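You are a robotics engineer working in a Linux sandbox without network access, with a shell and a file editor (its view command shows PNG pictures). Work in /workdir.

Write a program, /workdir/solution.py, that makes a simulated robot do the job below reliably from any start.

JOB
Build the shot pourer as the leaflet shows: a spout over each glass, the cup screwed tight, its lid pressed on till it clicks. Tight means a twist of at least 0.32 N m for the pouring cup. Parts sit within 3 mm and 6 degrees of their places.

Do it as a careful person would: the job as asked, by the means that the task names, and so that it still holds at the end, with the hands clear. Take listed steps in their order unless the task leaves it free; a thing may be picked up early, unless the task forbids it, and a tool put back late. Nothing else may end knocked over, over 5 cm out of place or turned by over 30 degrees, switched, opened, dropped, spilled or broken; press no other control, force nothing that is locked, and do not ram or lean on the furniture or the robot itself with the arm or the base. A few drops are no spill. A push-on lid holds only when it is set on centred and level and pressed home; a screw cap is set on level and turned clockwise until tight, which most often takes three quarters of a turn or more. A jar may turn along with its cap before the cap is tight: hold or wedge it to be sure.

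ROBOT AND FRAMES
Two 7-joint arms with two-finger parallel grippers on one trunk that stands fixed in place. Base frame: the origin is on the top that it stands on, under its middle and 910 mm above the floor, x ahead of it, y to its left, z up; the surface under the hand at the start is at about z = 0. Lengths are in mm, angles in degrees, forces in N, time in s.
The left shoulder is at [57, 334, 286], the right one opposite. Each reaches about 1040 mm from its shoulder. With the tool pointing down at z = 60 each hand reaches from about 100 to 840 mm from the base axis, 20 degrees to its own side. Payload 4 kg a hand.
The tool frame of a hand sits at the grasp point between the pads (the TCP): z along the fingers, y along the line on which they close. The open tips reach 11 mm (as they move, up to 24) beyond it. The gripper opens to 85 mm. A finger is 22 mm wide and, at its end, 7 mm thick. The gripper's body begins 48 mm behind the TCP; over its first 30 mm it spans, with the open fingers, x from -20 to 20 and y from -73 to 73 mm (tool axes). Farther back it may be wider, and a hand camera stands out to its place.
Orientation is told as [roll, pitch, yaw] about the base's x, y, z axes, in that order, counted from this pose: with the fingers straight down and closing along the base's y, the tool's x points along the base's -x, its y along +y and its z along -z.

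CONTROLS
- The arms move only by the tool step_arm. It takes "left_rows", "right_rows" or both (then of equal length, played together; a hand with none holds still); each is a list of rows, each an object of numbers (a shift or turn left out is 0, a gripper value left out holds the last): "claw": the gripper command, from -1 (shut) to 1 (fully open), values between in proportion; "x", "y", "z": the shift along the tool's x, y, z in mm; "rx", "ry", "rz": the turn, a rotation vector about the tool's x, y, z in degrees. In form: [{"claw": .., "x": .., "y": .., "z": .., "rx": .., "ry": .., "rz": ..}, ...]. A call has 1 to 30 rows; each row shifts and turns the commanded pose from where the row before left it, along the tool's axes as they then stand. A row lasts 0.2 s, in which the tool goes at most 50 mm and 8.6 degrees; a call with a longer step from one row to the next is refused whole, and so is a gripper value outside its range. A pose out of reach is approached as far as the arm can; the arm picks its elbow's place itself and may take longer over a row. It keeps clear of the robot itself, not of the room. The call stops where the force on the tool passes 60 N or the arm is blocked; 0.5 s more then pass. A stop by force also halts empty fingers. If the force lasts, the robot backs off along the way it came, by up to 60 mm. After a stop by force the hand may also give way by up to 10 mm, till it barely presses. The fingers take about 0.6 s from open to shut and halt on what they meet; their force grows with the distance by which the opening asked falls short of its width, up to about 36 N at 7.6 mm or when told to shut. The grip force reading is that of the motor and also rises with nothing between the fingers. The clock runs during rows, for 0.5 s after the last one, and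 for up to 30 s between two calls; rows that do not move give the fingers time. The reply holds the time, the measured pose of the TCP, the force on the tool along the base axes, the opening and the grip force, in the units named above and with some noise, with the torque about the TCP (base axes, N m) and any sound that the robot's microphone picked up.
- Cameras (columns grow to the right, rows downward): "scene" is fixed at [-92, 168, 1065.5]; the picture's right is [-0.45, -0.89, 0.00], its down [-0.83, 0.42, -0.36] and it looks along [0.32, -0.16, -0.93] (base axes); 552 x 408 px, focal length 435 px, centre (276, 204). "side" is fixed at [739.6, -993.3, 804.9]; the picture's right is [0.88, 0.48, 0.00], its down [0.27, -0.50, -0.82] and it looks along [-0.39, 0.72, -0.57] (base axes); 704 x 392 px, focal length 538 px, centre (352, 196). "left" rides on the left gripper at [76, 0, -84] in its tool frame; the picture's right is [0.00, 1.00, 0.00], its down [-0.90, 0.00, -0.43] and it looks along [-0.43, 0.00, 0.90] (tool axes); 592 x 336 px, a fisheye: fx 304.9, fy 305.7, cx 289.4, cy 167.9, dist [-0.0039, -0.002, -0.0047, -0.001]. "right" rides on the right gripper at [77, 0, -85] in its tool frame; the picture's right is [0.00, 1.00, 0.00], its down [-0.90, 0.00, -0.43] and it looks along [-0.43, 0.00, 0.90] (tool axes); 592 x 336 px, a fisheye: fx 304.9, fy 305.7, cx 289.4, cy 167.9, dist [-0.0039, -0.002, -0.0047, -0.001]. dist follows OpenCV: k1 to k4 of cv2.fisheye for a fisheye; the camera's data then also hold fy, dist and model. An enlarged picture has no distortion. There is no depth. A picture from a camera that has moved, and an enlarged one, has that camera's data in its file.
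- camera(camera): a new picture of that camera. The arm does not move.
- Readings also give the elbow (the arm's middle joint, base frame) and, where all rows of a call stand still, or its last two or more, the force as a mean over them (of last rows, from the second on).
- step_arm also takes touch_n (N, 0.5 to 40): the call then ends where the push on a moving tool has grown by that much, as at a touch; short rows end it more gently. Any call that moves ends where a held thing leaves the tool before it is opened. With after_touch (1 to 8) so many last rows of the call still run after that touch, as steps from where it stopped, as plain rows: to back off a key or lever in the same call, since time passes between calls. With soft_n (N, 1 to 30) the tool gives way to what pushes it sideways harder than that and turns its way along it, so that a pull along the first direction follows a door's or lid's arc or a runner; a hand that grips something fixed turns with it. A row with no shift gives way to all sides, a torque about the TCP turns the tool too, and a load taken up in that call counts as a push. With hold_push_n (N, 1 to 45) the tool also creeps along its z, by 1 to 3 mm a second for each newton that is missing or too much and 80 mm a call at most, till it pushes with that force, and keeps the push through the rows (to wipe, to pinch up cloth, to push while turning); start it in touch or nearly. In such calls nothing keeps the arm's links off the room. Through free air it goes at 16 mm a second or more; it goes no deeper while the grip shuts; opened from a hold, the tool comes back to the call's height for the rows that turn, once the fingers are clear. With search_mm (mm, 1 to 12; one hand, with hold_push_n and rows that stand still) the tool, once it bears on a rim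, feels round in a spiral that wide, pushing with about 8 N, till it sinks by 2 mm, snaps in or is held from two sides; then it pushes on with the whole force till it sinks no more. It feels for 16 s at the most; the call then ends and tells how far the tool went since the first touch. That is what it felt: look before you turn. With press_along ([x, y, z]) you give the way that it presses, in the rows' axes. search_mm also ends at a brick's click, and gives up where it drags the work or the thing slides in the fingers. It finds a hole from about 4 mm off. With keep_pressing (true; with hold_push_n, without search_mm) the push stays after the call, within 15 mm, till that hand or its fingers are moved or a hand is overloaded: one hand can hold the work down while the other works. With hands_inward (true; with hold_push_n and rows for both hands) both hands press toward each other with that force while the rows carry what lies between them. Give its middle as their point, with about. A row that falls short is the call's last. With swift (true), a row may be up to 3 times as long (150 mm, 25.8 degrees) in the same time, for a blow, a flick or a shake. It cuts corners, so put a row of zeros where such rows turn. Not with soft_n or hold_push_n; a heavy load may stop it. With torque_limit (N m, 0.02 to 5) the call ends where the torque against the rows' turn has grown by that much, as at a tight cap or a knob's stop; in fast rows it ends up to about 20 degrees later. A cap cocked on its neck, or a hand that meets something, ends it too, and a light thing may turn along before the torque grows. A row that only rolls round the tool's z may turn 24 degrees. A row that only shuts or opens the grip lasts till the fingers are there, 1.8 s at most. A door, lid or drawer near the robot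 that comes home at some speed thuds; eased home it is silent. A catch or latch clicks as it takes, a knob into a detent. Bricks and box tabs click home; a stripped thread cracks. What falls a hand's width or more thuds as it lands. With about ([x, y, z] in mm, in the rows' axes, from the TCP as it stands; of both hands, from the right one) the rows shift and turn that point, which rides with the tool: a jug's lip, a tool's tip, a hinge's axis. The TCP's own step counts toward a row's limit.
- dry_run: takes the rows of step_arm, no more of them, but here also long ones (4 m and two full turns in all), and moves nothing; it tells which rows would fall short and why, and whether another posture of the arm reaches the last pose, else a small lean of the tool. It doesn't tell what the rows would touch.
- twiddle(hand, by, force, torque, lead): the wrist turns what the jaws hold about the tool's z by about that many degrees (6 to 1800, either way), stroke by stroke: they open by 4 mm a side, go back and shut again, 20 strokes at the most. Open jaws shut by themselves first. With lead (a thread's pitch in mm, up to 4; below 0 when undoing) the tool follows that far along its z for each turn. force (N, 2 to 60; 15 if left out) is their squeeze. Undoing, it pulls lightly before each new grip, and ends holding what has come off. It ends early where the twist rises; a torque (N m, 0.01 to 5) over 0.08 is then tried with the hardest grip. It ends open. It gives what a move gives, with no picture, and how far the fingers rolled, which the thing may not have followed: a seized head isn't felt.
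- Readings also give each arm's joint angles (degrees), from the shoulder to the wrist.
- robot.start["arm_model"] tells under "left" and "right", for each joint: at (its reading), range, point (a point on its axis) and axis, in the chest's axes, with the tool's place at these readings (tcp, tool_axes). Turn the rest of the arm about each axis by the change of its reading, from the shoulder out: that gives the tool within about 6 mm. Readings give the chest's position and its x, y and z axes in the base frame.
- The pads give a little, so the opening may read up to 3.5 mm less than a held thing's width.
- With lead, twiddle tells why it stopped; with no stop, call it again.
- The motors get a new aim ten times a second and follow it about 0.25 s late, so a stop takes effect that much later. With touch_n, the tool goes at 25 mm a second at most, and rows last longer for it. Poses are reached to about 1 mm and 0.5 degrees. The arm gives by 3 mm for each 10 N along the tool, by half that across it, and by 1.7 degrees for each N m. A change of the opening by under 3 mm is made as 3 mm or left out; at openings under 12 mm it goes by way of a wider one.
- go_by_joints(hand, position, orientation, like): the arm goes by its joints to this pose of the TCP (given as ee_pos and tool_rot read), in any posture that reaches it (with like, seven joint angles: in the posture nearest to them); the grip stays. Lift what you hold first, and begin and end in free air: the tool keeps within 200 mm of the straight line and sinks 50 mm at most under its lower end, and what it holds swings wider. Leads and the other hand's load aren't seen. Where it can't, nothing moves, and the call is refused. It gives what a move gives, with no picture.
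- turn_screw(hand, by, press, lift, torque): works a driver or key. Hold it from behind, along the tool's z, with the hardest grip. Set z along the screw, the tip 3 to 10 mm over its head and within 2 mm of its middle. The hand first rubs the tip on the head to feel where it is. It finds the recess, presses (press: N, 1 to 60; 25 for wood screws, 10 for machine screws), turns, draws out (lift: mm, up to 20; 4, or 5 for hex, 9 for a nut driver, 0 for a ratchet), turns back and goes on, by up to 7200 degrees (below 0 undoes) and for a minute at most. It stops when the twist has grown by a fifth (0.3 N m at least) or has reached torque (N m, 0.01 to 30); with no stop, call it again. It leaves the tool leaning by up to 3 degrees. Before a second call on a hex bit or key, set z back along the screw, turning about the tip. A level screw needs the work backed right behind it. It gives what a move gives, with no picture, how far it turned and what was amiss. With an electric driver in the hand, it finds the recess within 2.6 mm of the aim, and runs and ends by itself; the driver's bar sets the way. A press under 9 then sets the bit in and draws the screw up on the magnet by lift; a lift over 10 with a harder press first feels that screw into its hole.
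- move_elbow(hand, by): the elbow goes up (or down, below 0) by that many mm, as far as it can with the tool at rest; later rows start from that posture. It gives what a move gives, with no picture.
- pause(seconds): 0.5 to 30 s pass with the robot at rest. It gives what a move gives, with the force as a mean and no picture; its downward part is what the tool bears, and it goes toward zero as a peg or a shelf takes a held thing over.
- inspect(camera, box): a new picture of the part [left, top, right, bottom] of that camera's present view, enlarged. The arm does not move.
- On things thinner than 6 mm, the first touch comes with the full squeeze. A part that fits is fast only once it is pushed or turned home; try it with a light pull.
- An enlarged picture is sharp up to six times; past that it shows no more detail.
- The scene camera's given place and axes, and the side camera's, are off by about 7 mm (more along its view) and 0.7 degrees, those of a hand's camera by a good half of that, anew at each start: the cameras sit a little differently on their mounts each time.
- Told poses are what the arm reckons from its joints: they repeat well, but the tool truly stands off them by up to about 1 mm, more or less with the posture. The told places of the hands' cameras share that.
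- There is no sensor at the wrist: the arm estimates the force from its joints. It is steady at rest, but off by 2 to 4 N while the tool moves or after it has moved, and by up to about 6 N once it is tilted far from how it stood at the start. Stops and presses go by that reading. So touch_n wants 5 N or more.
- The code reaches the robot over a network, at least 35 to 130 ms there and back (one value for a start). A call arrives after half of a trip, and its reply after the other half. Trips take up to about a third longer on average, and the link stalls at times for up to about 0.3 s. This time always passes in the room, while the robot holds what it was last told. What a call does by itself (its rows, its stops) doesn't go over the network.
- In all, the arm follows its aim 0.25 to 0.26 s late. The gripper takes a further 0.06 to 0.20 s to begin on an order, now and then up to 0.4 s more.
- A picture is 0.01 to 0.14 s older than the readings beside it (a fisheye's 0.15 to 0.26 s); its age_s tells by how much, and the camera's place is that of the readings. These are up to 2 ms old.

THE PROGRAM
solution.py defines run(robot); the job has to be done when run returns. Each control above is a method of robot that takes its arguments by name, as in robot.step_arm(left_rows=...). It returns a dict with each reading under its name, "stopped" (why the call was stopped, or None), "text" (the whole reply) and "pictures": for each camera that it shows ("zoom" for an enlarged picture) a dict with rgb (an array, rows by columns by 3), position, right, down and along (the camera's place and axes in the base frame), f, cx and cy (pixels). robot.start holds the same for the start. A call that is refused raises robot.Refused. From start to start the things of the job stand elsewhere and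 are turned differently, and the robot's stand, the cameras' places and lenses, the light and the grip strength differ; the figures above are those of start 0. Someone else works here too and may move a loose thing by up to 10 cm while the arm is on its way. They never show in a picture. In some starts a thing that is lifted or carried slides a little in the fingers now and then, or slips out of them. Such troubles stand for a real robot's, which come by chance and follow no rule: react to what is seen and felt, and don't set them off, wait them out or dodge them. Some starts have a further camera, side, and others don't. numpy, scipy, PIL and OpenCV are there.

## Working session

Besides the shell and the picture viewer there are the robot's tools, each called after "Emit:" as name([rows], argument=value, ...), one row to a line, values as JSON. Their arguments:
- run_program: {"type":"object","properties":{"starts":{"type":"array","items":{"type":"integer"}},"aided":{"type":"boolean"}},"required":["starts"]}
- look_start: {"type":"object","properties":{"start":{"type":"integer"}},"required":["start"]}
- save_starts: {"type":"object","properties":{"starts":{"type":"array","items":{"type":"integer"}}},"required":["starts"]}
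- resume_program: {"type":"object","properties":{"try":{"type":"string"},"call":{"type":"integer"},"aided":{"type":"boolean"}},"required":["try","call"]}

Start 0 reads:
clock: 0.0
left_ee_pos: [472.8, 267.9, 264.3]
left_tool_rot: [0.0, 0.0, 0.1]
left_contact_force: [0.0, 0.0, 0.0]
left_ft_torque: [0.0, 0.0, 0.0]
left_opening: 85.1
left_gripper_force: 0.1
left_joint angles: [-34.7, 32.8, -69.2, 92.5, 31.3, 76.8, 141.1]
left_elbow: [237.8, 465.0, 642.9]
right_ee_pos: [444.1, -119.7, 274.7]
right_tool_rot: [-0.1, 0.0, -0.1]
right_contact_force: [0.0, 0.0, 0.0]
right_ft_torque: [0.0, 0.0, 0.0]
right_opening: 85.1
right_gripper_force: 0.0
right_joint angles: [4.0, 23.5, -36.1, 87.9, 14.2, 73.3, 138.1]
right_elbow: [224.0, -325.0, 673.0]
chest position: [-0.0, 0.1, 285.8]
chest axes: [[1.0, 0.0, 0.0], [0.0, 1.0, 0.0], [0.0, 0.0, 1.0]]
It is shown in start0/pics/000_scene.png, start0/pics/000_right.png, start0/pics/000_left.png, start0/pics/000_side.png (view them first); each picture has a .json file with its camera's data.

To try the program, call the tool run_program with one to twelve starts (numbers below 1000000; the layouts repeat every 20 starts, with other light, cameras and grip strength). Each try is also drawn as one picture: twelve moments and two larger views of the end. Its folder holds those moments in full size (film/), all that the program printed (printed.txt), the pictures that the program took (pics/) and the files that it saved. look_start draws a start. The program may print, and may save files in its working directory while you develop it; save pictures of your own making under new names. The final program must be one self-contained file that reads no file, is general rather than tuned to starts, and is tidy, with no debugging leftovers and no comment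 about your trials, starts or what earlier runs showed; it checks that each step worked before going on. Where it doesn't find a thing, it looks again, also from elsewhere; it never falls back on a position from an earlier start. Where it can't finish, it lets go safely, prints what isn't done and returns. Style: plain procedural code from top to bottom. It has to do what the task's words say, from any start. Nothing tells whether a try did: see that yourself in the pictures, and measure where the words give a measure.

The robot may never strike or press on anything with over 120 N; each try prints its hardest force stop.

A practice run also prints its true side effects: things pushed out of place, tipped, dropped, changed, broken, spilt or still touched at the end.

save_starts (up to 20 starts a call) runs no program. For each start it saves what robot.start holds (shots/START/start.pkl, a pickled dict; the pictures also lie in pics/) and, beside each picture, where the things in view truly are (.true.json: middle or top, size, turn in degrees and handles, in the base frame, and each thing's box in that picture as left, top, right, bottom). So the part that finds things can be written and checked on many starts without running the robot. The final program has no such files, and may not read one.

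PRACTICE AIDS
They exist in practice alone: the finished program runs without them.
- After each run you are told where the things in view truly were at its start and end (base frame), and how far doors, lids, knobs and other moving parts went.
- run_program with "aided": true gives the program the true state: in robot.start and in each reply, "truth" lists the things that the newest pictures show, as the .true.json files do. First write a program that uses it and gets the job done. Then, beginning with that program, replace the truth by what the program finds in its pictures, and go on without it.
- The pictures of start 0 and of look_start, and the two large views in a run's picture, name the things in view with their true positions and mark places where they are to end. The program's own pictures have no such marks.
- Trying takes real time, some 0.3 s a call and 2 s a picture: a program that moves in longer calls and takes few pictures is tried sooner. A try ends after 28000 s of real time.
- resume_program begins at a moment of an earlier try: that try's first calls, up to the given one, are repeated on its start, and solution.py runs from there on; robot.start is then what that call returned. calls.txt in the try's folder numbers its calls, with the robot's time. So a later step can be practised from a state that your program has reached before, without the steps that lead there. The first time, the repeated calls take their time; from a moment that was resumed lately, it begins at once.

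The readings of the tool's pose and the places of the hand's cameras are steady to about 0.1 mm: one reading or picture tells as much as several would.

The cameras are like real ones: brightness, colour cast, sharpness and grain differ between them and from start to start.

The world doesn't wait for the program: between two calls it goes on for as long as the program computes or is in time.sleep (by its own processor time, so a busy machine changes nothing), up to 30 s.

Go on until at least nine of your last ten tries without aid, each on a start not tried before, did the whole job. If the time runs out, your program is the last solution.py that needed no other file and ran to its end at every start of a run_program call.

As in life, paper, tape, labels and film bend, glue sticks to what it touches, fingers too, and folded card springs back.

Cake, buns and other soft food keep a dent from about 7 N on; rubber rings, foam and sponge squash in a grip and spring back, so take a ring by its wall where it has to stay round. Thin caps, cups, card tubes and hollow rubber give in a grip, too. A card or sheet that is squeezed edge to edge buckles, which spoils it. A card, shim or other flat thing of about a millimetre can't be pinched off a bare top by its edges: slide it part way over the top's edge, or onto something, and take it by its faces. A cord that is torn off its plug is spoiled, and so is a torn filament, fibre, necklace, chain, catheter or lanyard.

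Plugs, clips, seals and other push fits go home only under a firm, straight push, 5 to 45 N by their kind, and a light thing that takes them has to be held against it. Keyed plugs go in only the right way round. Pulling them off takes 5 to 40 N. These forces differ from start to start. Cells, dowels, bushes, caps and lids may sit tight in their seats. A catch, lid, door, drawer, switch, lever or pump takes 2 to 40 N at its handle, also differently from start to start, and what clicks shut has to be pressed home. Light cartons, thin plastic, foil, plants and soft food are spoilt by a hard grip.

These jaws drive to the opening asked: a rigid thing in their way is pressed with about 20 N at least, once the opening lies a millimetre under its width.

```bash
cd /workdir; ls -laR . | head -50; cat start0/pics/*.json; nproc; free -g; python3 -c "import cv2, scipy, numpy, sys; print(cv2.__version__, scipy.__version__, numpy.__version__, sys.version)"
```

```text
.:
total 16
drwxr-xr-x  4 agent agent 4096 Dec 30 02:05 .
drwxr-xr-x 22 root  root  4096 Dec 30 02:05 ..
drwxr-xr-x  2 agent agent 4096 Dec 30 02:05 pics
drwxr-xr-x  3 agent agent 4096 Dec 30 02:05 start0

./pics:
total 8
drwxr-xr-x 2 agent agent 4096 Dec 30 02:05 .
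drwxr-xr-x 4 agent agent 4096 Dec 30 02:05 ..

./start0:
total 12
drwxr-xr-x 3 agent agent 4096 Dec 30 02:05 .
drwxr-xr-x 4 agent agent 4096 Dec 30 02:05 ..
drwxr-xr-x 2 agent agent 4096 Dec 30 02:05 pics

./start0/pics:
total 1440
drwxr-xr-x 2 agent agent   4096 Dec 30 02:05 .
drwxr-xr-x 3 agent agent   4096 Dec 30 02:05 ..
-rw-r--r-- 1 agent agent    270 Jan  1  1970 000_left.json
-rw-r--r-- 1 agent agent 298967 Jan  1  1970 000_left.png
-rw-r--r-- 1 agent agent    270 Jan  1  1970 000_right.json
-rw-r--r-- 1 agent agent 337385 Jan  1  1970 000_right.png
-rw-r--r-- 1 agent agent    196 Jan  1  1970 000_scene.json
-rw-r--r-- 1 agent agent 383019 Jan  1  1970 000_scene.png
-rw-r--r-- 1 agent agent    195 Jan  1  1970 000_side.json
-rw-r--r-- 1 agent agent 424637 Jan  1  1970 000_side.png
{"position": [396.7, 268.3, 347.8], "right": [-0.0012, 1.0, -0.001], "down": [0.9032, 0.0015, 0.4293], "along": [0.4293, -0.0004, -0.9032], "f": 304.9, "cx": 289.4, "cy": 167.9, "fy": 305.7, "dist": [-0.0039, -0.002, -0.0047, -0.001], "model": "fisheye", "age_s": 0.198}{"position": [367.0, -118.4, 359.9], "right": [0.0003, 1.0, -0.0021], "down": [0.9032, 0.0007, 0.4293], "along": [0.4293, -0.002, -0.9032], "f": 304.9, "cx": 289.4, "cy": 167.9, "fy": 305.7, "dist": [-0.0039, -0.002, -0.0047, -0.001], "model": "fisheye", "age_s": 0.178}{"position": [-92.0, 168.0, 1065.5], "right": [-0.4479, -0.8941, 0.0], "down": [-0.833, 0.4173, -0.3634], "along": [0.3249, -0.1627, -0.9316], "f": 434.9, "cx": 276.0, "cy": 204.0, "age_s": 0.034}{"position": [739.6, -993.3, 804.9], "right": [0.8783, 0.4781, 0.0], "down": [0.2718, -0.4994, -0.8227], "along": [-0.3933, 0.7226, -0.5685], "f": 538.5, "cx": 352.0, "cy": 196.0, "age_s": 0.053}2
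               total        used        free      shared  buff/cache   available
Mem:               3           0           3           0           0           3
Swap:              0           0           0
4.12.0 1.16.1 2.3.5 3.13.15 (main, Aug  5 2026, 12:25:43) [GCC 15.3.0]
```

View /workdir/start0/pics/000_scene.png

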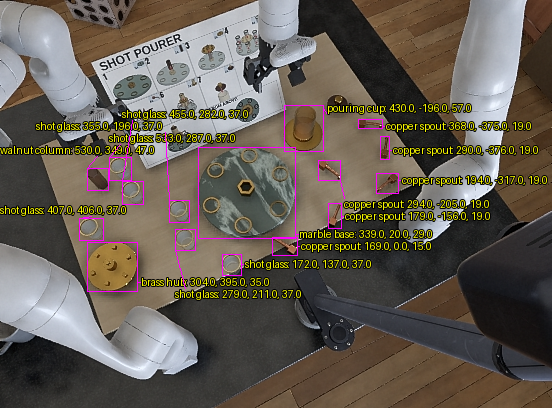

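View /workdir/start0/pics/000_side.png

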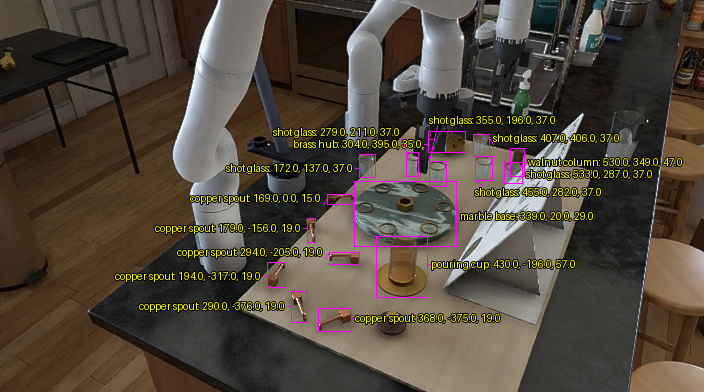

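View /workdir/start0/pics/000_left.png

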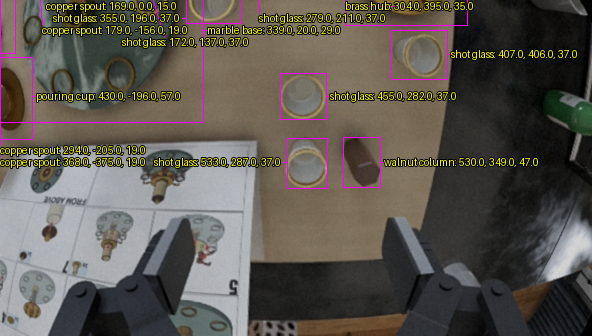

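View /workdir/start0/pics/000_right.png

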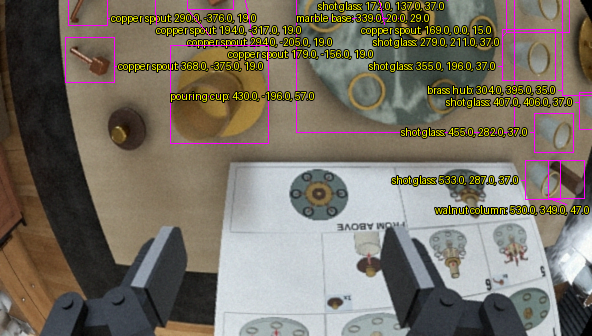

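Emit:
save_starts(starts=[0,1,2,3,4,5,6,7,8,9,10,11,12,13,14,15,16,17,18,19])

```text
shots/0: start.pkl, pics/000_scene.true.json, pics/000_right.true.json, pics/000_left.true.json, pics/000_side.true.json
shots/1: start.pkl, pics/000_scene.true.json, pics/000_right.true.json, pics/000_left.true.json, pics/000_side.true.json
shots/2: start.pkl, pics/000_scene.true.json, pics/000_right.true.json, pics/000_left.true.json, pics/000_side.true.json
shots/3: start.pkl, pics/000_scene.true.json, pics/000_right.true.json, pics/000_left.true.json, pics/000_side.true.json
shots/4: start.pkl, pics/000_scene.true.json, pics/000_right.true.json, pics/000_left.true.json, pics/000_side.true.json
shots/5: start.pkl, pics/000_scene.true.json, pics/000_right.true.json, pics/000_left.true.json, pics/000_side.true.json
shots/6: start.pkl, pics/000_scene.true.json, pics/000_right.true.json, pics/000_left.true.json, pics/000_side.true.json
shots/7: start.pkl, pics/000_scene.true.json, pics/000_right.true.json, pics/000_left.true.json, pics/000_side.true.json
shots/8: start.pkl, pics/000_scene.true.json, pics/000_right.true.json, pics/000_left.true.json, pics/000_side.true.json
shots/9: start.pkl, pics/000_scene.true.json, pics/000_right.true.json, pics/000_left.true.json, pics/000_side.true.json
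shots/10: start.pkl, pics/000_scene.true.json, pics/000_right.true.json, pics/000_left.true.json, pics/000_side.true.json
shots/11: start.pkl, pics/000_scene.true.json, pics/000_right.true.json, pics/000_left.true.json, pics/000_side.true.json
shots/12: start.pkl, pics/000_scene.true.json, pics/000_right.true.json, pics/000_left.true.json, pics/000_side.true.json
shots/13: start.pkl, pics/000_scene.true.json, pics/000_right.true.json, pics/000_left.true.json, pics/000_side.true.json
shots/14: start.pkl, pics/000_scene.true.json, pics/000_right.true.json, pics/000_left.true.json, pics/000_side.true.json
shots/15: start.pkl, pics/000_scene.true.json, pics/000_right.true.json, pics/000_left.true.json, pics/000_side.true.json
shots/16: start.pkl, pics/000_scene.true.json, pics/000_right.true.json, pics/000_left.true.json, pics/000_side.true.json
shots/17: start.pkl, pics/000_scene.true.json, pics/000_right.true.json, pics/000_left.true.json, pics/000_side.true.json
shots/18: start.pkl, pics/000_scene.true.json, pics/000_right.true.json, pics/000_left.true.json, pics/000_side.true.json
shots/19: start.pkl, pics/000_scene.true.json, pics/000_right.true.json, pics/000_left.true.json, pics/000_side.true.json
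```

```bash
cd /workdir; ls shots/0 shots/0/pics; cat shots/0/pics/000_scene.true.json; echo; python3 -c "
import pickle
s=pickle.load(open('shots/0/start.pkl','rb'))
for k,v in s.items():
    if k=='pictures':
        for c,p in v.items(): print(c,{a:(b if a!='rgb' else b.shape) for a,b in p.items()})
    else: print(k,v)
"
```

```text
shots/0:
pics
start.pkl

shots/0/pics:
000_left.json
000_left.png
000_left.true.json
000_right.json
000_right.png
000_right.true.json
000_scene.json
000_scene.png
000_scene.true.json
000_side.json
000_side.png
000_side.true.json
{"time_s": 0.0, "things": [{"name": "marble base", "centre": [339.0, 20.0, 29.0], "size": [250.0, 250.0, 40.0], "yaw": -90.0, "tilt": 0, "foot_top_z": [9.0, 49.0], "box": [198, 147, 295, 238]}, {"name": "walnut column", "centre": [530.0, 349.0, 47.0], "size": [26.0, 30.0, 75.0], "yaw": 139.0, "tilt": 0, "foot_top_z": [9.0, 84.0], "box": [87, 168, 108, 190]}, {"name": "brass hub", "centre": [304.0, 395.0, 35.0], "size": [120.0, 120.0, 51.0], "yaw": -90.0, "tilt": 0, "foot_top_z": [9.0, 60.0], "box": [87, 242, 137, 291]}, {"name": "shot glass", "centre": [172.0, 137.0, 37.0], "size": [44.0, 43.0, 55.0], "yaw": 107.0, "tilt": 0, "foot_top_z": [9.0, 64.0], "box": [222, 254, 241, 275]}, {"name": "copper spout", "centre": [169.0, 0.0, 15.0], "size": [66.0, 18.0, 20.0], "yaw": 31.0, "tilt": 9, "foot_top_z": [0.0, 30.0], "box": [272, 237, 297, 255]}, {"name": "shot glass", "centre": [279.0, 211.0, 37.0], "size": [44.0, 43.0, 55.0], "yaw": 107.0, "tilt": 0, "foot_top_z": [9.0, 64.0], "box": [175, 229, 195, 250]}, {"name": "copper spout", "centre": [290.0, -376.0, 19.0], "size": [66.0, 18.0, 20.0], "yaw": -40.0, "tilt": 0, "foot_top_z": [9.0, 29.0], "box": [380, 136, 389, 159]}, {"name": "shot glass", "centre": [407.0, 406.0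, 37.0], "size": [44.0, 43.0, 55.0], "yaw": -109.0, "tilt": 0, "foot_top_z": [9.0, 64.0], "box": [79, 218, 103, 240]}, {"name": "copper spout", "centre": [179.0, -156.0, 19.0], "size": [66.0, 18.0, 20.0], "yaw": -51.0, "tilt": 0, "foot_top_z": [9.0, 29.0], "box": [328, 203, 341, 228]}, {"name": "shot glass", "centre": [533.0, 287.0, 37.0], "size": [44.0, 43.0, 55.0], "yaw": -101.0, "tilt": 0, "foot_top_z": [9.0, 64.0], "box": [109, 157, 131, 180]}, {"name": "copper spout", "centre": [194.0, -317.0, 19.0], "size": [66.0, 18.0, 20.0], "yaw": 101.0, "tilt": 0, "foot_top_z": [9.0, 29.0], "box": [376, 173, 398, 193]}, {"name": "shot glass", "centre": [355.0, 196.0, 37.0], "size": [44.0, 43.0, 55.0], "yaw": -79.0, "tilt": 0, "foot_top_z": [9.0, 64.0], "box": [169, 200, 189, 222]}, {"name": "copper spout", "centre": [294.0, -205.0, 19.0], "size": [66.0, 18.0, 20.0], "yaw": -157.0, "tilt": 0, "foot_top_z": [9.0, 29.0], "box": [318, 160, 340, 180]}, {"name": "shot glass", "centre": [455.0, 282.0, 37.0], "size": [44.0, 43.0, 55.0], "yaw": -156.0, "tilt": 0, "foot_top_z": [9.0, 64.0], "box": [122, 181, 143, 204]}, {"name": "copper spout", "centre": [368.0, -375.0, 19.0], "size": [66.0, 18.0, 20.0], "yaw": -123.0, "tilt": 0, "foot_top_z": [9.0, 29.0], "box": [358, 119, 382, 128]}, {"name": "pouring cup", "centre": [430.0, -196.0, 57.0], "size": [108.0, 108.0, 96.0], "yaw": 82.0, "tilt": 0, "foot_top_z": [9.0, 105.0], "box": [284, 105, 323, 151]}]}
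stopped None
text clock: 0.0
left_ee_pos: [472.8, 267.9, 264.3]
left_tool_rot: [0.0, 0.0, 0.1]
left_contact_force: [0.0, 0.0, 0.0]
left_ft_torque: [0.0, 0.0, 0.0]
left_opening: 85.1
left_gripper_force: 0.1
left_joint angles: [-34.7, 32.8, -69.2, 92.5, 31.3, 76.8, 141.1]
left_elbow: [237.8, 465.0, 642.9]
right_ee_pos: [444.1, -119.7, 274.7]
right_tool_rot: [-0.1, 0.0, -0.1]
right_contact_force: [0.0, 0.0, 0.0]
right_ft_torque: [0.0, 0.0, 0.0]
right_opening: 85.1
right_gripper_force: 0.0
right_joint angles: [4.0, 23.5, -36.1, 87.9, 14.2, 73.3, 138.1]
right_elbow: [224.0, -325.0, 673.0]
chest position: [-0.0, 0.1, 285.8]
chest axes: [[1.0, 0.0, 0.0], [0.0, 1.0, 0.0], [0.0, 0.0, 1.0]]
clock 0.0
left_ee_pos [472.8, 267.9, 264.3]
left_tool_rot [0.0, 0.0, 0.1]
left_contact_force [0.0, 0.0, 0.0]
left_ft_torque [0.0, 0.0, 0.0]
left_opening 85.1
left_gripper_force 0.1
left_joint angles [-34.7, 32.8, -69.2, 92.5, 31.3, 76.8, 141.1]
left_elbow [237.8, 465.0, 642.9]
right_ee_pos [444.1, -119.7, 274.7]
right_tool_rot [-0.1, 0.0, -0.1]
right_contact_force [0.0, 0.0, 0.0]
right_ft_torque [0.0, 0.0, 0.0]
right_opening 85.1
right_gripper_force 0.0
right_joint angles [4.0, 23.5, -36.1, 87.9, 14.2, 73.3, 138.1]
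right_elbow [224.0, -325.0, 673.0]
chest position [-0.0, 0.1, 285.8]
chest axes [[1.0, 0.0, 0.0], [0.0, 1.0, 0.0], [0.0, 0.0, 1.0]]
scene {'position': array([ -92. ,  168. , 1065.5]), 'right': array([-0.4479, -0.8941,  0.    ]), 'down': array([-0.833 ,  0.4173, -0.3634]), 'along': array([ 0.3249, -0.1627, -0.9316]), 'f': 434.9, 'cx': 276.0, 'cy': 204.0, 'age_s': 0.034, 'rgb': (408, 552, 3)}
right {'position': array([ 367. , -118.4,  359.9]), 'right': array([ 3.0e-04,  1.0e+00, -2.1e-03]), 'down': array([9.032e-01, 7.000e-04, 4.293e-01]), 'along': array([ 0.4293, -0.002 , -0.9032]), 'f': 304.9, 'cx': 289.4, 'cy': 167.9, 'fy': 305.7, 'dist': array([-0.0039, -0.002 , -0.0047, -0.001 ]), 'model': 'fisheye', 'age_s': 0.178, 'rgb': (336, 592, 3)}
left {'position': array([396.7, 268.3, 347.8]), 'right': array([-0.0012,  1.    , -0.001 ]), 'down': array([0.9032, 0.0015, 0.4293]), 'along': array([ 4.293e-01, -4.000e-04, -9.032e-01]), 'f': 304.9, 'cx': 289.4, 'cy': 167.9, 'fy': 305.7, 'dist': array([-0.0039, -0.002 , -0.0047, -0.001 ]), 'model': 'fisheye', 'age_s': 0.198, 'rgb': (336, 592, 3)}
side {'position': array([ 739.6, -993.3,  804.9]), 'right': array([0.8783, 0.4781, 0.    ]), 'down': array([ 0.2718, -0.4994, -0.8227]), 'along': array([-0.3933,  0.7226, -0.5685]), 'f': 538.5, 'cx': 352.0, 'cy': 196.0, 'age_s': 0.053, 'rgb': (392, 704, 3)}
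arm_model {'left': {'at': [-34.74, 32.82, -69.19, 92.5, 31.32, 76.78, 141.09], 'range': [[-175.0, 175.0], [-126.0, 126.0], [-175.0, 175.0], [2.0, 145.0], [-175.0, 175.0], [-117.0, 117.0], [-175.0, 175.0]], 'point': [[60.0, 330.0, -128.3], [56.9, 334.4, 0.0], [147.0, 404.6, 176.8], [237.9, 464.9, 356.9], [393.0, 332.9, 312.4], [473.2, 268.0, 288.1], [473.0, 267.8, 120.7]], 'axis': [[0.0, 0.0, -1.0], [-0.5699, 0.8217, 0.0], [0.4454, 0.3089, 0.8404], [0.443, 0.7396, -0.5067], [0.7579, -0.6109, -0.229], [0.6274, 0.7787, -0.0008], [-0.0007, -0.0004, -1.0]], 'slides': [False, False, False, False, False, False, False], 'tcp': [472.9, 267.8, -21.4], 'tool_axes': [[-1.0, -0.0009, 0.0007], [-0.0009, 1.0, -0.0004], [-0.0007, -0.0004, -1.0]]}, 'right': {'at': [3.97, 23.47, -36.06, 87.92, 14.22, 73.32, 138.05], 'range': [[-175.0, 175.0], [-126.0, 126.0], [-175.0, 175.0], [2.0, 145.0], [-175.0, 175.0], [-117.0, 117.0], [-175.0, 175.0]], 'point': [[60.0, -330.0, -128.3], [60.4, -335.4, 0.0], [144.4, -335.9, 193.0], [224.2, -325.2, 387.5], [369.0, -187.1, 328.9], [444.4, -119.2, 298.3], [444.2, -119.4, 130.8]], 'axis': [[0.0, 0.0, 1.0], [-0.0693, 0.9976, 0.0], [-0.3973, -0.0276, -0.9173], [-0.5947, 0.769, 0.2345], [-0.7129, -0.6392, 0.2884], [-0.6678, 0.7444, -0.0008], [0.0006, 0.0016, 1.0]], 'slides': [False, False, False, False, False, False, False], 'tcp': [444.1, -119.6, -11.2], 'tool_axes': [[-1.0, 0.0009, 0.0006], [0.0009, 1.0, -0.0016], [-0.0006, -0.0016, -1.0]]}}
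```

```bash
cd /workdir; cat > solution.py <<'EOF'
import numpy as np
def run(robot):
    print(robot.start.keys())
    print(robot.start.get('truth'))
    for box in ([85,0,285,170],[90,25,190,100],[170,0,270,75],[100,80,200,155],[180,55,280,130],[190,140,305,245],[75,230,150,300],[275,85,365,160]):
        r=robot.inspect(camera='scene',box=box)
        print(r['text'], {k:(v if k!='rgb' else v.shape) for k,v in r['pictures']['zoom'].items()})
    for box in ([220,160,560,336],[160,30,280,150],[60,30,160,160]):
        r=robot.inspect(camera='right',box=box)
        print(r['text'], {k:(v if k!='rgb' else v.shape) for k,v in r['pictures']['zoom'].items()})
    for box in ([360,220,450,345],[255,240,365,340],[350,170,460,250],[420,115,540,195]):
        r=robot.inspect(camera='side',box=box)
EOF
```

```text
(no output)
```

Emit:
run_program(starts=[0], aided=true)

```text
start 0: the program ran to its end; ended at 1 s after 15 calls; force stops 0; side effects: none; picture: runs/002_start0/film.png
truly, at the start (base frame, mm): marble base middle [339.0, 20.0, 29.0], turned -90.0 degrees; walnut column middle [530.0, 349.0, 47.0], turned 139.0 degrees; brass hub middle [304.0, 395.0, 35.0], turned -90.0 degrees; shot glass middle [172.0, 137.0, 37.0], turned 107.0 degrees; copper spout middle [169.0, 0.0, 15.0], turned 31.0 degrees; shot glass middle [279.0, 211.0, 37.0], turned 107.0 degrees; copper spout middle [290.0, -376.0, 19.0], turned -40.0 degrees; shot glass middle [407.0, 406.0, 37.0], turned -109.0 degrees; copper spout middle [179.0, -156.0, 19.0], turned -51.0 degrees; shot glass middle [533.0, 287.0, 37.0], turned -101.0 degrees; copper spout middle [194.0, -317.0, 19.0], turned 101.0 degrees; shot glass middle [355.0, 196.0, 37.0], turned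 -79.0 degrees; copper spout middle [294.0, -205.0, 19.0], turned -157.0 degrees; shot glass middle [455.0, 282.0, 37.0], turned -156.0 degrees; copper spout middle [368.0, -375.0, 19.0], turned -123.0 degrees; pouring cup middle [430.0, -196.0, 57.0], turned 82.0 degrees
truly, at the end (base frame, mm): marble base middle [339.0, 20.0, 29.0], turned -90.0 degrees; walnut column middle [530.0, 349.0, 47.0], turned 139.0 degrees; brass hub middle [304.0, 395.0, 35.0], turned -90.0 degrees; shot glass middle [172.0, 137.0, 37.0], turned 107.0 degrees; copper spout middle [169.0, 0.0, 15.0], turned 31.0 degrees; shot glass middle [279.0, 211.0, 37.0], turned 107.0 degrees; copper spout middle [290.0, -376.0, 19.0], turned -40.0 degrees; shot glass middle [407.0, 406.0, 37.0], turned -109.0 degrees; copper spout middle [179.0, -156.0, 19.0], turned -51.0 degrees; shot glass middle [533.0, 287.0, 37.0], turned -101.0 degrees; copper spout middle [194.0, -317.0, 19.0], turned 101.0 degrees; shot glass middle [355.0, 196.0, 37.0], turned -79.0 degrees; copper spout middle [294.0, -205.0, 19.0], turned -157.0 degrees; shot glass middle [455.0, 282.0, 37.0], turned -156.0 degrees; copper spout middle [368.0, -375.0, 19.0], turned -123.0 degrees; pouring cup middle [430.0, -196.0, 57.0], turned 82.0 degrees
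: 580.6, 'cy': 1109.8, 'age_s': 0.037, 'rgb': (408, 552, 3)}
5.44 times; it has an f, cx and cy of its own {'position': array([ -92. ,  168. , 1065.5]), 'right': array([-0.4479, -0.8941,  0.    ]), 'down': array([-0.833 ,  0.4173, -0.3634]), 'along': array([ 0.3249, -0.1627, -0.9316]), 'f': 2365.7, 'cx': 961.4, 'cy': 674.6, 'age_s': 0.03, 'rgb': (408, 552, 3)}
5.44 times; it has an f, cx and cy of its own {'position': array([ -92. ,  168. , 1065.5]), 'right': array([-0.4479, -0.8941,  0.    ]), 'down': array([-0.833 ,  0.4173, -0.3634]), 'along': array([ 0.3249, -0.1627, -0.9316]), 'f': 2365.7, 'cx': 526.2, 'cy': 810.6, 'age_s': 0.024, 'rgb': (408, 552, 3)}
3.89 times; it has an f, cx and cy of its own {'position': array([ -92. ,  168. , 1065.5]), 'right': array([-0.4479, -0.8941,  0.    ]), 'down': array([-0.833 ,  0.4173, -0.3634]), 'along': array([ 0.3249, -0.1627, -0.9316]), 'f': 1689.8, 'cx': 386.7, 'cy': 248.7, 'age_s': 0.05, 'rgb': (408, 552, 3)}
5.83 times; it has an f, cx and cy of its own {'position': array([ -92. ,  168. , 1065.5]), 'right': array([-0.4479, -0.8941,  0.    ]), 'down': array([-0.833 ,  0.4173, -0.3634]), 'along': array([ 0.3249, -0.1627, -0.9316]), 'f': 2534.7, 'cx': 1229.0, 'cy': -151.5, 'age_s': 0.044, 'rgb': (408, 552, 3)}
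5.44 times; it has an f, cx and cy of its own {'position': array([ -92. ,  168. , 1065.5]), 'right': array([-0.4479, -0.8941,  0.    ]), 'down': array([-0.833 ,  0.4173, -0.3634]), 'along': array([ 0.3249, -0.1627, -0.9316]), 'f': 2365.7, 'cx': 36.6, 'cy': 647.4, 'age_s': 0.037, 'rgb': (408, 552, 3)}
1.09 times; it has an f, cx and cy of its own {'position': array([ 367. , -118.3,  359.8]), 'right': array([ 4.e-04,  1.e+00, -2.e-03]), 'down': array([9.032e-01, 5.000e-04, 4.292e-01]), 'along': array([ 0.4292, -0.002 , -0.9032]), 'f': 333.2, 'cx': 86.3, 'cy': 145.2, 'age_s': 0.164, 'rgb': (592, 592, 3)}
4.20 times; it has an f, cx and cy of its own {'position': array([ 367. , -118.3,  359.8]), 'right': array([ 4.e-04,  1.e+00, -2.e-03]), 'down': array([9.032e-01, 6.000e-04, 4.292e-01]), 'along': array([ 0.4292, -0.002 , -0.9032]), 'f': 1281.5, 'cx': 629.3, 'cy': 666.8, 'age_s': 0.168, 'rgb': (592, 592, 3)}
3.24 times; it has an f, cx and cy of its own {'position': array([ 367. , -118.3,  359.8]), 'right': array([ 4.e-04,  1.e+00, -2.e-03]), 'down': array([9.032e-01, 6.000e-04, 4.292e-01]), 'along': array([ 0.4292, -0.002 , -0.9032]), 'f': 988.8, 'cx': 1035.8, 'cy': 619.2, 'age_s': 0.161, 'rgb': (592, 592, 3)}
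```

```bash
cd /workdir; ls -R runs/002_start0 | head -70; head -c 4000 runs/002_start0/printed.txt; cat runs/002_start0/calls.txt
```

```text
runs/002_start0:
calls.txt
film
film.png
pics
printed.txt
solution.py

runs/002_start0/film:
00_0s.png
01_0s.png
02_0s.png
03_0s.png
04_0s.png
05_0s.png
06_1s.png
07_1s.png
08_1s.png
09_1s.png
10_1s.png
11_1s.png

runs/002_start0/pics:
000_left.json
000_left.png
000_right.json
000_right.png
000_scene.json
000_scene.png
000_side.json
000_side.png
001_zoom.json
001_zoom.png
002_zoom.json
002_zoom.png
003_zoom.json
003_zoom.png
004_zoom.json
004_zoom.png
005_zoom.json
005_zoom.png
006_zoom.json
006_zoom.png
007_zoom.json
007_zoom.png
008_zoom.json
008_zoom.png
009_zoom.json
009_zoom.png
010_zoom.json
010_zoom.png
011_zoom.json
011_zoom.png
012_zoom.json
012_zoom.png
013_zoom.json
013_zoom.png
014_zoom.json
014_zoom.png
015_zoom.json
015_zoom.png
dict_keys(['stopped', 'text', 'clock', 'left_ee_pos', 'left_tool_rot', 'left_contact_force', 'left_ft_torque', 'left_opening', 'left_gripper_force', 'left_joint angles', 'left_elbow', 'right_ee_pos', 'right_tool_rot', 'right_contact_force', 'right_ft_torque', 'right_opening', 'right_gripper_force', 'right_joint angles', 'right_elbow', 'chest position', 'chest axes', 'truth', 'pictures', 'arm_model'])
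[{'name': 'marble base', 'centre': [339.0, 20.0, 29.0], 'size': [250.0, 250.0, 40.0], 'yaw': -90.0, 'tilt': 0, 'foot_top_z': [9.0, 49.0]}, {'name': 'walnut column', 'centre': [530.0, 349.0, 47.0], 'size': [26.0, 30.0, 75.0], 'yaw': 139.0, 'tilt': 0, 'foot_top_z': [9.0, 84.0]}, {'name': 'brass hub', 'centre': [304.0, 395.0, 35.0], 'size': [120.0, 120.0, 51.0], 'yaw': -90.0, 'tilt': 0, 'foot_top_z': [9.0, 60.0]}, {'name': 'shot glass', 'centre': [172.0, 137.0, 37.0], 'size': [44.0, 43.0, 55.0], 'yaw': 107.0, 'tilt': 0, 'foot_top_z': [9.0, 64.0]}, {'name': 'copper spout', 'centre': [169.0, 0.0, 15.0], 'size': [66.0, 18.0, 20.0], 'yaw': 31.0, 'tilt': 9, 'foot_top_z': [0.0, 30.0]}, {'name': 'shot glass', 'centre': [279.0, 211.0, 37.0], 'size': [44.0, 43.0, 55.0], 'yaw': 107.0, 'tilt': 0, 'foot_top_z': [9.0, 64.0]}, {'name': 'copper spout', 'centre': [290.0, -376.0, 19.0], 'size': [66.0, 18.0, 20.0], 'yaw': -40.0, 'tilt': 0, 'foot_top_z': [9.0, 29.0]}, {'name': 'shot glass', 'centre': [407.0, 406.0, 37.0], 'size': [44.0, 43.0, 55.0], 'yaw': -109.0, 'tilt': 0, 'foot_top_z': [9.0, 64.0]}, {'name': 'copper spout', 'centre': [179.0, -156.0, 19.0], 'size': [66.0, 18.0, 20.0], 'yaw': -51.0, 'tilt': 0, 'foot_top_z': [9.0, 29.0]}, {'name': 'shot glass', 'centre': [533.0, 287.0, 37.0], 'size': [44.0, 43.0, 55.0], 'yaw': -101.0, 'tilt': 0, 'foot_top_z': [9.0, 64.0]}, {'name': 'copper spout', 'centre': [194.0, -317.0, 19.0], 'size': [66.0, 18.0, 20.0], 'yaw': 101.0, 'tilt': 0, 'foot_top_z': [9.0, 29.0]}, {'name': 'shot glass', 'centre': [355.0, 196.0, 37.0], 'size': [44.0, 43.0, 55.0], 'yaw': -79.0, 'tilt': 0, 'foot_top_z': [9.0, 64.0]}, {'name': 'copper spout', 'centre': [294.0, -205.0, 19.0], 'size': [66.0, 18.0, 20.0], 'yaw': -157.0, 'tilt': 0, 'foot_top_z': [9.0, 29.0]}, {'name': 'shot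 glass', 'centre': [455.0, 282.0, 37.0], 'size': [44.0, 43.0, 55.0], 'yaw': -156.0, 'tilt': 0, 'foot_top_z': [9.0, 64.0]}, {'name': 'copper spout', 'centre': [368.0, -375.0, 19.0], 'size': [66.0, 18.0, 20.0], 'yaw': -123.0, 'tilt': 0, 'foot_top_z': [9.0, 29.0]}, {'name': 'pouring cup', 'centre': [430.0, -196.0, 57.0], 'size': [108.0, 108.0, 96.0], 'yaw': 82.0, 'tilt': 0, 'foot_top_z': [9.0, 105.0]}]
2.40 times; it has an f, cx and cy of its own {'position': array([ -92. ,  168. , 1065.5]), 'right': array([-0.4479, -0.8941,  0.    ]), 'down': array([-0.833 ,  0.4173, -0.3634]), 'along': array([ 0.3249, -0.1627, -0.9316]), 'f': 1043.7, 'cx': 494.4, 'cy': 489.6, 'age_s': 0.027, 'rgb': (408, 552, 3)}
5.44 times; it has an f, cx and cy of its own {'position': array([ -92. ,  168. , 1065.5]), 'right': array([-0.4479, -0.8941,  0.    ]), 'down': array([-0.833 ,  0.4173, -0.3634]), 'along': array([ 0.3249, -0.1627, -0.9316]), 'f': 2365.7, 'cx': 1015.8, 'cy': 973.8, 'age_s': 0.054, 'rgb': (408, 552, 3)}
5.44 times; it has an f, cx and cy of its own {'position': array([ -92. ,  168. , 1065.5]), 'right': array([-0.4479, -0.8941,  0.    ]), 'down': array([-0.833 ,  0.4173, -0.3634]), 'along': array([ 0.3249, -0.1627, -0.9316]), 'f': 2365.7, 'cx': 580.6, 'cy': 1109.8, 'age_s': 0.037, 'rgb': (408, 552, 3)}
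5.44 times; it has an f, cx and cy of its own {'position': array([ -92. ,  168. , 1065.5]), 'right': array([-0.4479, -0.8941,  0.    ]), 'down': array([-0.833 ,  0.4173, -0.3634]), 'along': array([ 0.3249, -0.1627, -0.9316]), 'f': 2365.7, 'cx': 961.4, 'cy': 674.6, 'age_s': 0.03, 'rgb': (408, 552, 3)}
5.44 times; it has an f, cx and cy of its own {'position': array([ -92. ,  168. , 1065.5]), 'right': array([-0.4479, -0.8941,  0.    ]), 'down': array([-0.833 ,  0.4173, -0.36341 0.1 s inspect
2 0.1 s inspect
3 0.2 s inspect
4 0.2 s inspect
5 0.3 s inspect
6 0.3 s inspect
7 0.4 s inspect
8 0.5 s inspect
9 0.5 s inspect
10 0.6 s inspect
11 0.7 s inspect
12 0.7 s inspect
13 0.8 s inspect
14 0.8 s inspect
15 0.9 s inspect
```

View /workdir/runs/002_start0/film.png

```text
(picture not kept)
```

```bash
cd /workdir; mkdir -p v; cat > mont.py <<'EOF'
import sys
from PIL import Image, ImageDraw
def mont(files,out,cols=2,scale=1.0,label=True):
    ims=[Image.open(f).convert('RGB') for f in files]
    ims=[i.resize((int(i.width*scale),int(i.height*scale)),Image.LANCZOS) for i in ims]
    w=max(i.width for i in ims);h=max(i.height for i in ims)
    rows=(len(ims)+cols-1)//cols
    M=Image.new('RGB',(w*cols,h*rows))
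    d=ImageDraw.Draw(M)
    for k,i in enumerate(ims):
        M.paste(i,((k%cols)*w,(k//cols)*h))
        if label: d.text(((k%cols)*w+3,(k//cols)*h+3),'/'.join(files[k].split('/')[-3:]),fill=(255,255,0))
    M.save(out)
if __name__=='__main__':
    mont(sys.argv[4:],sys.argv[1],int(sys.argv[2]),float(sys.argv[3]))
EOF
P=runs/002_start0/pics; python3 mont.py v/a.png 2 1.3 $P/00[2-5]_zoom.png; python3 mont.py v/b.png 3 1 $P/00[6-8]_zoom.png $P/01[0-5]_zoom.png
```

```text
(no output)
```

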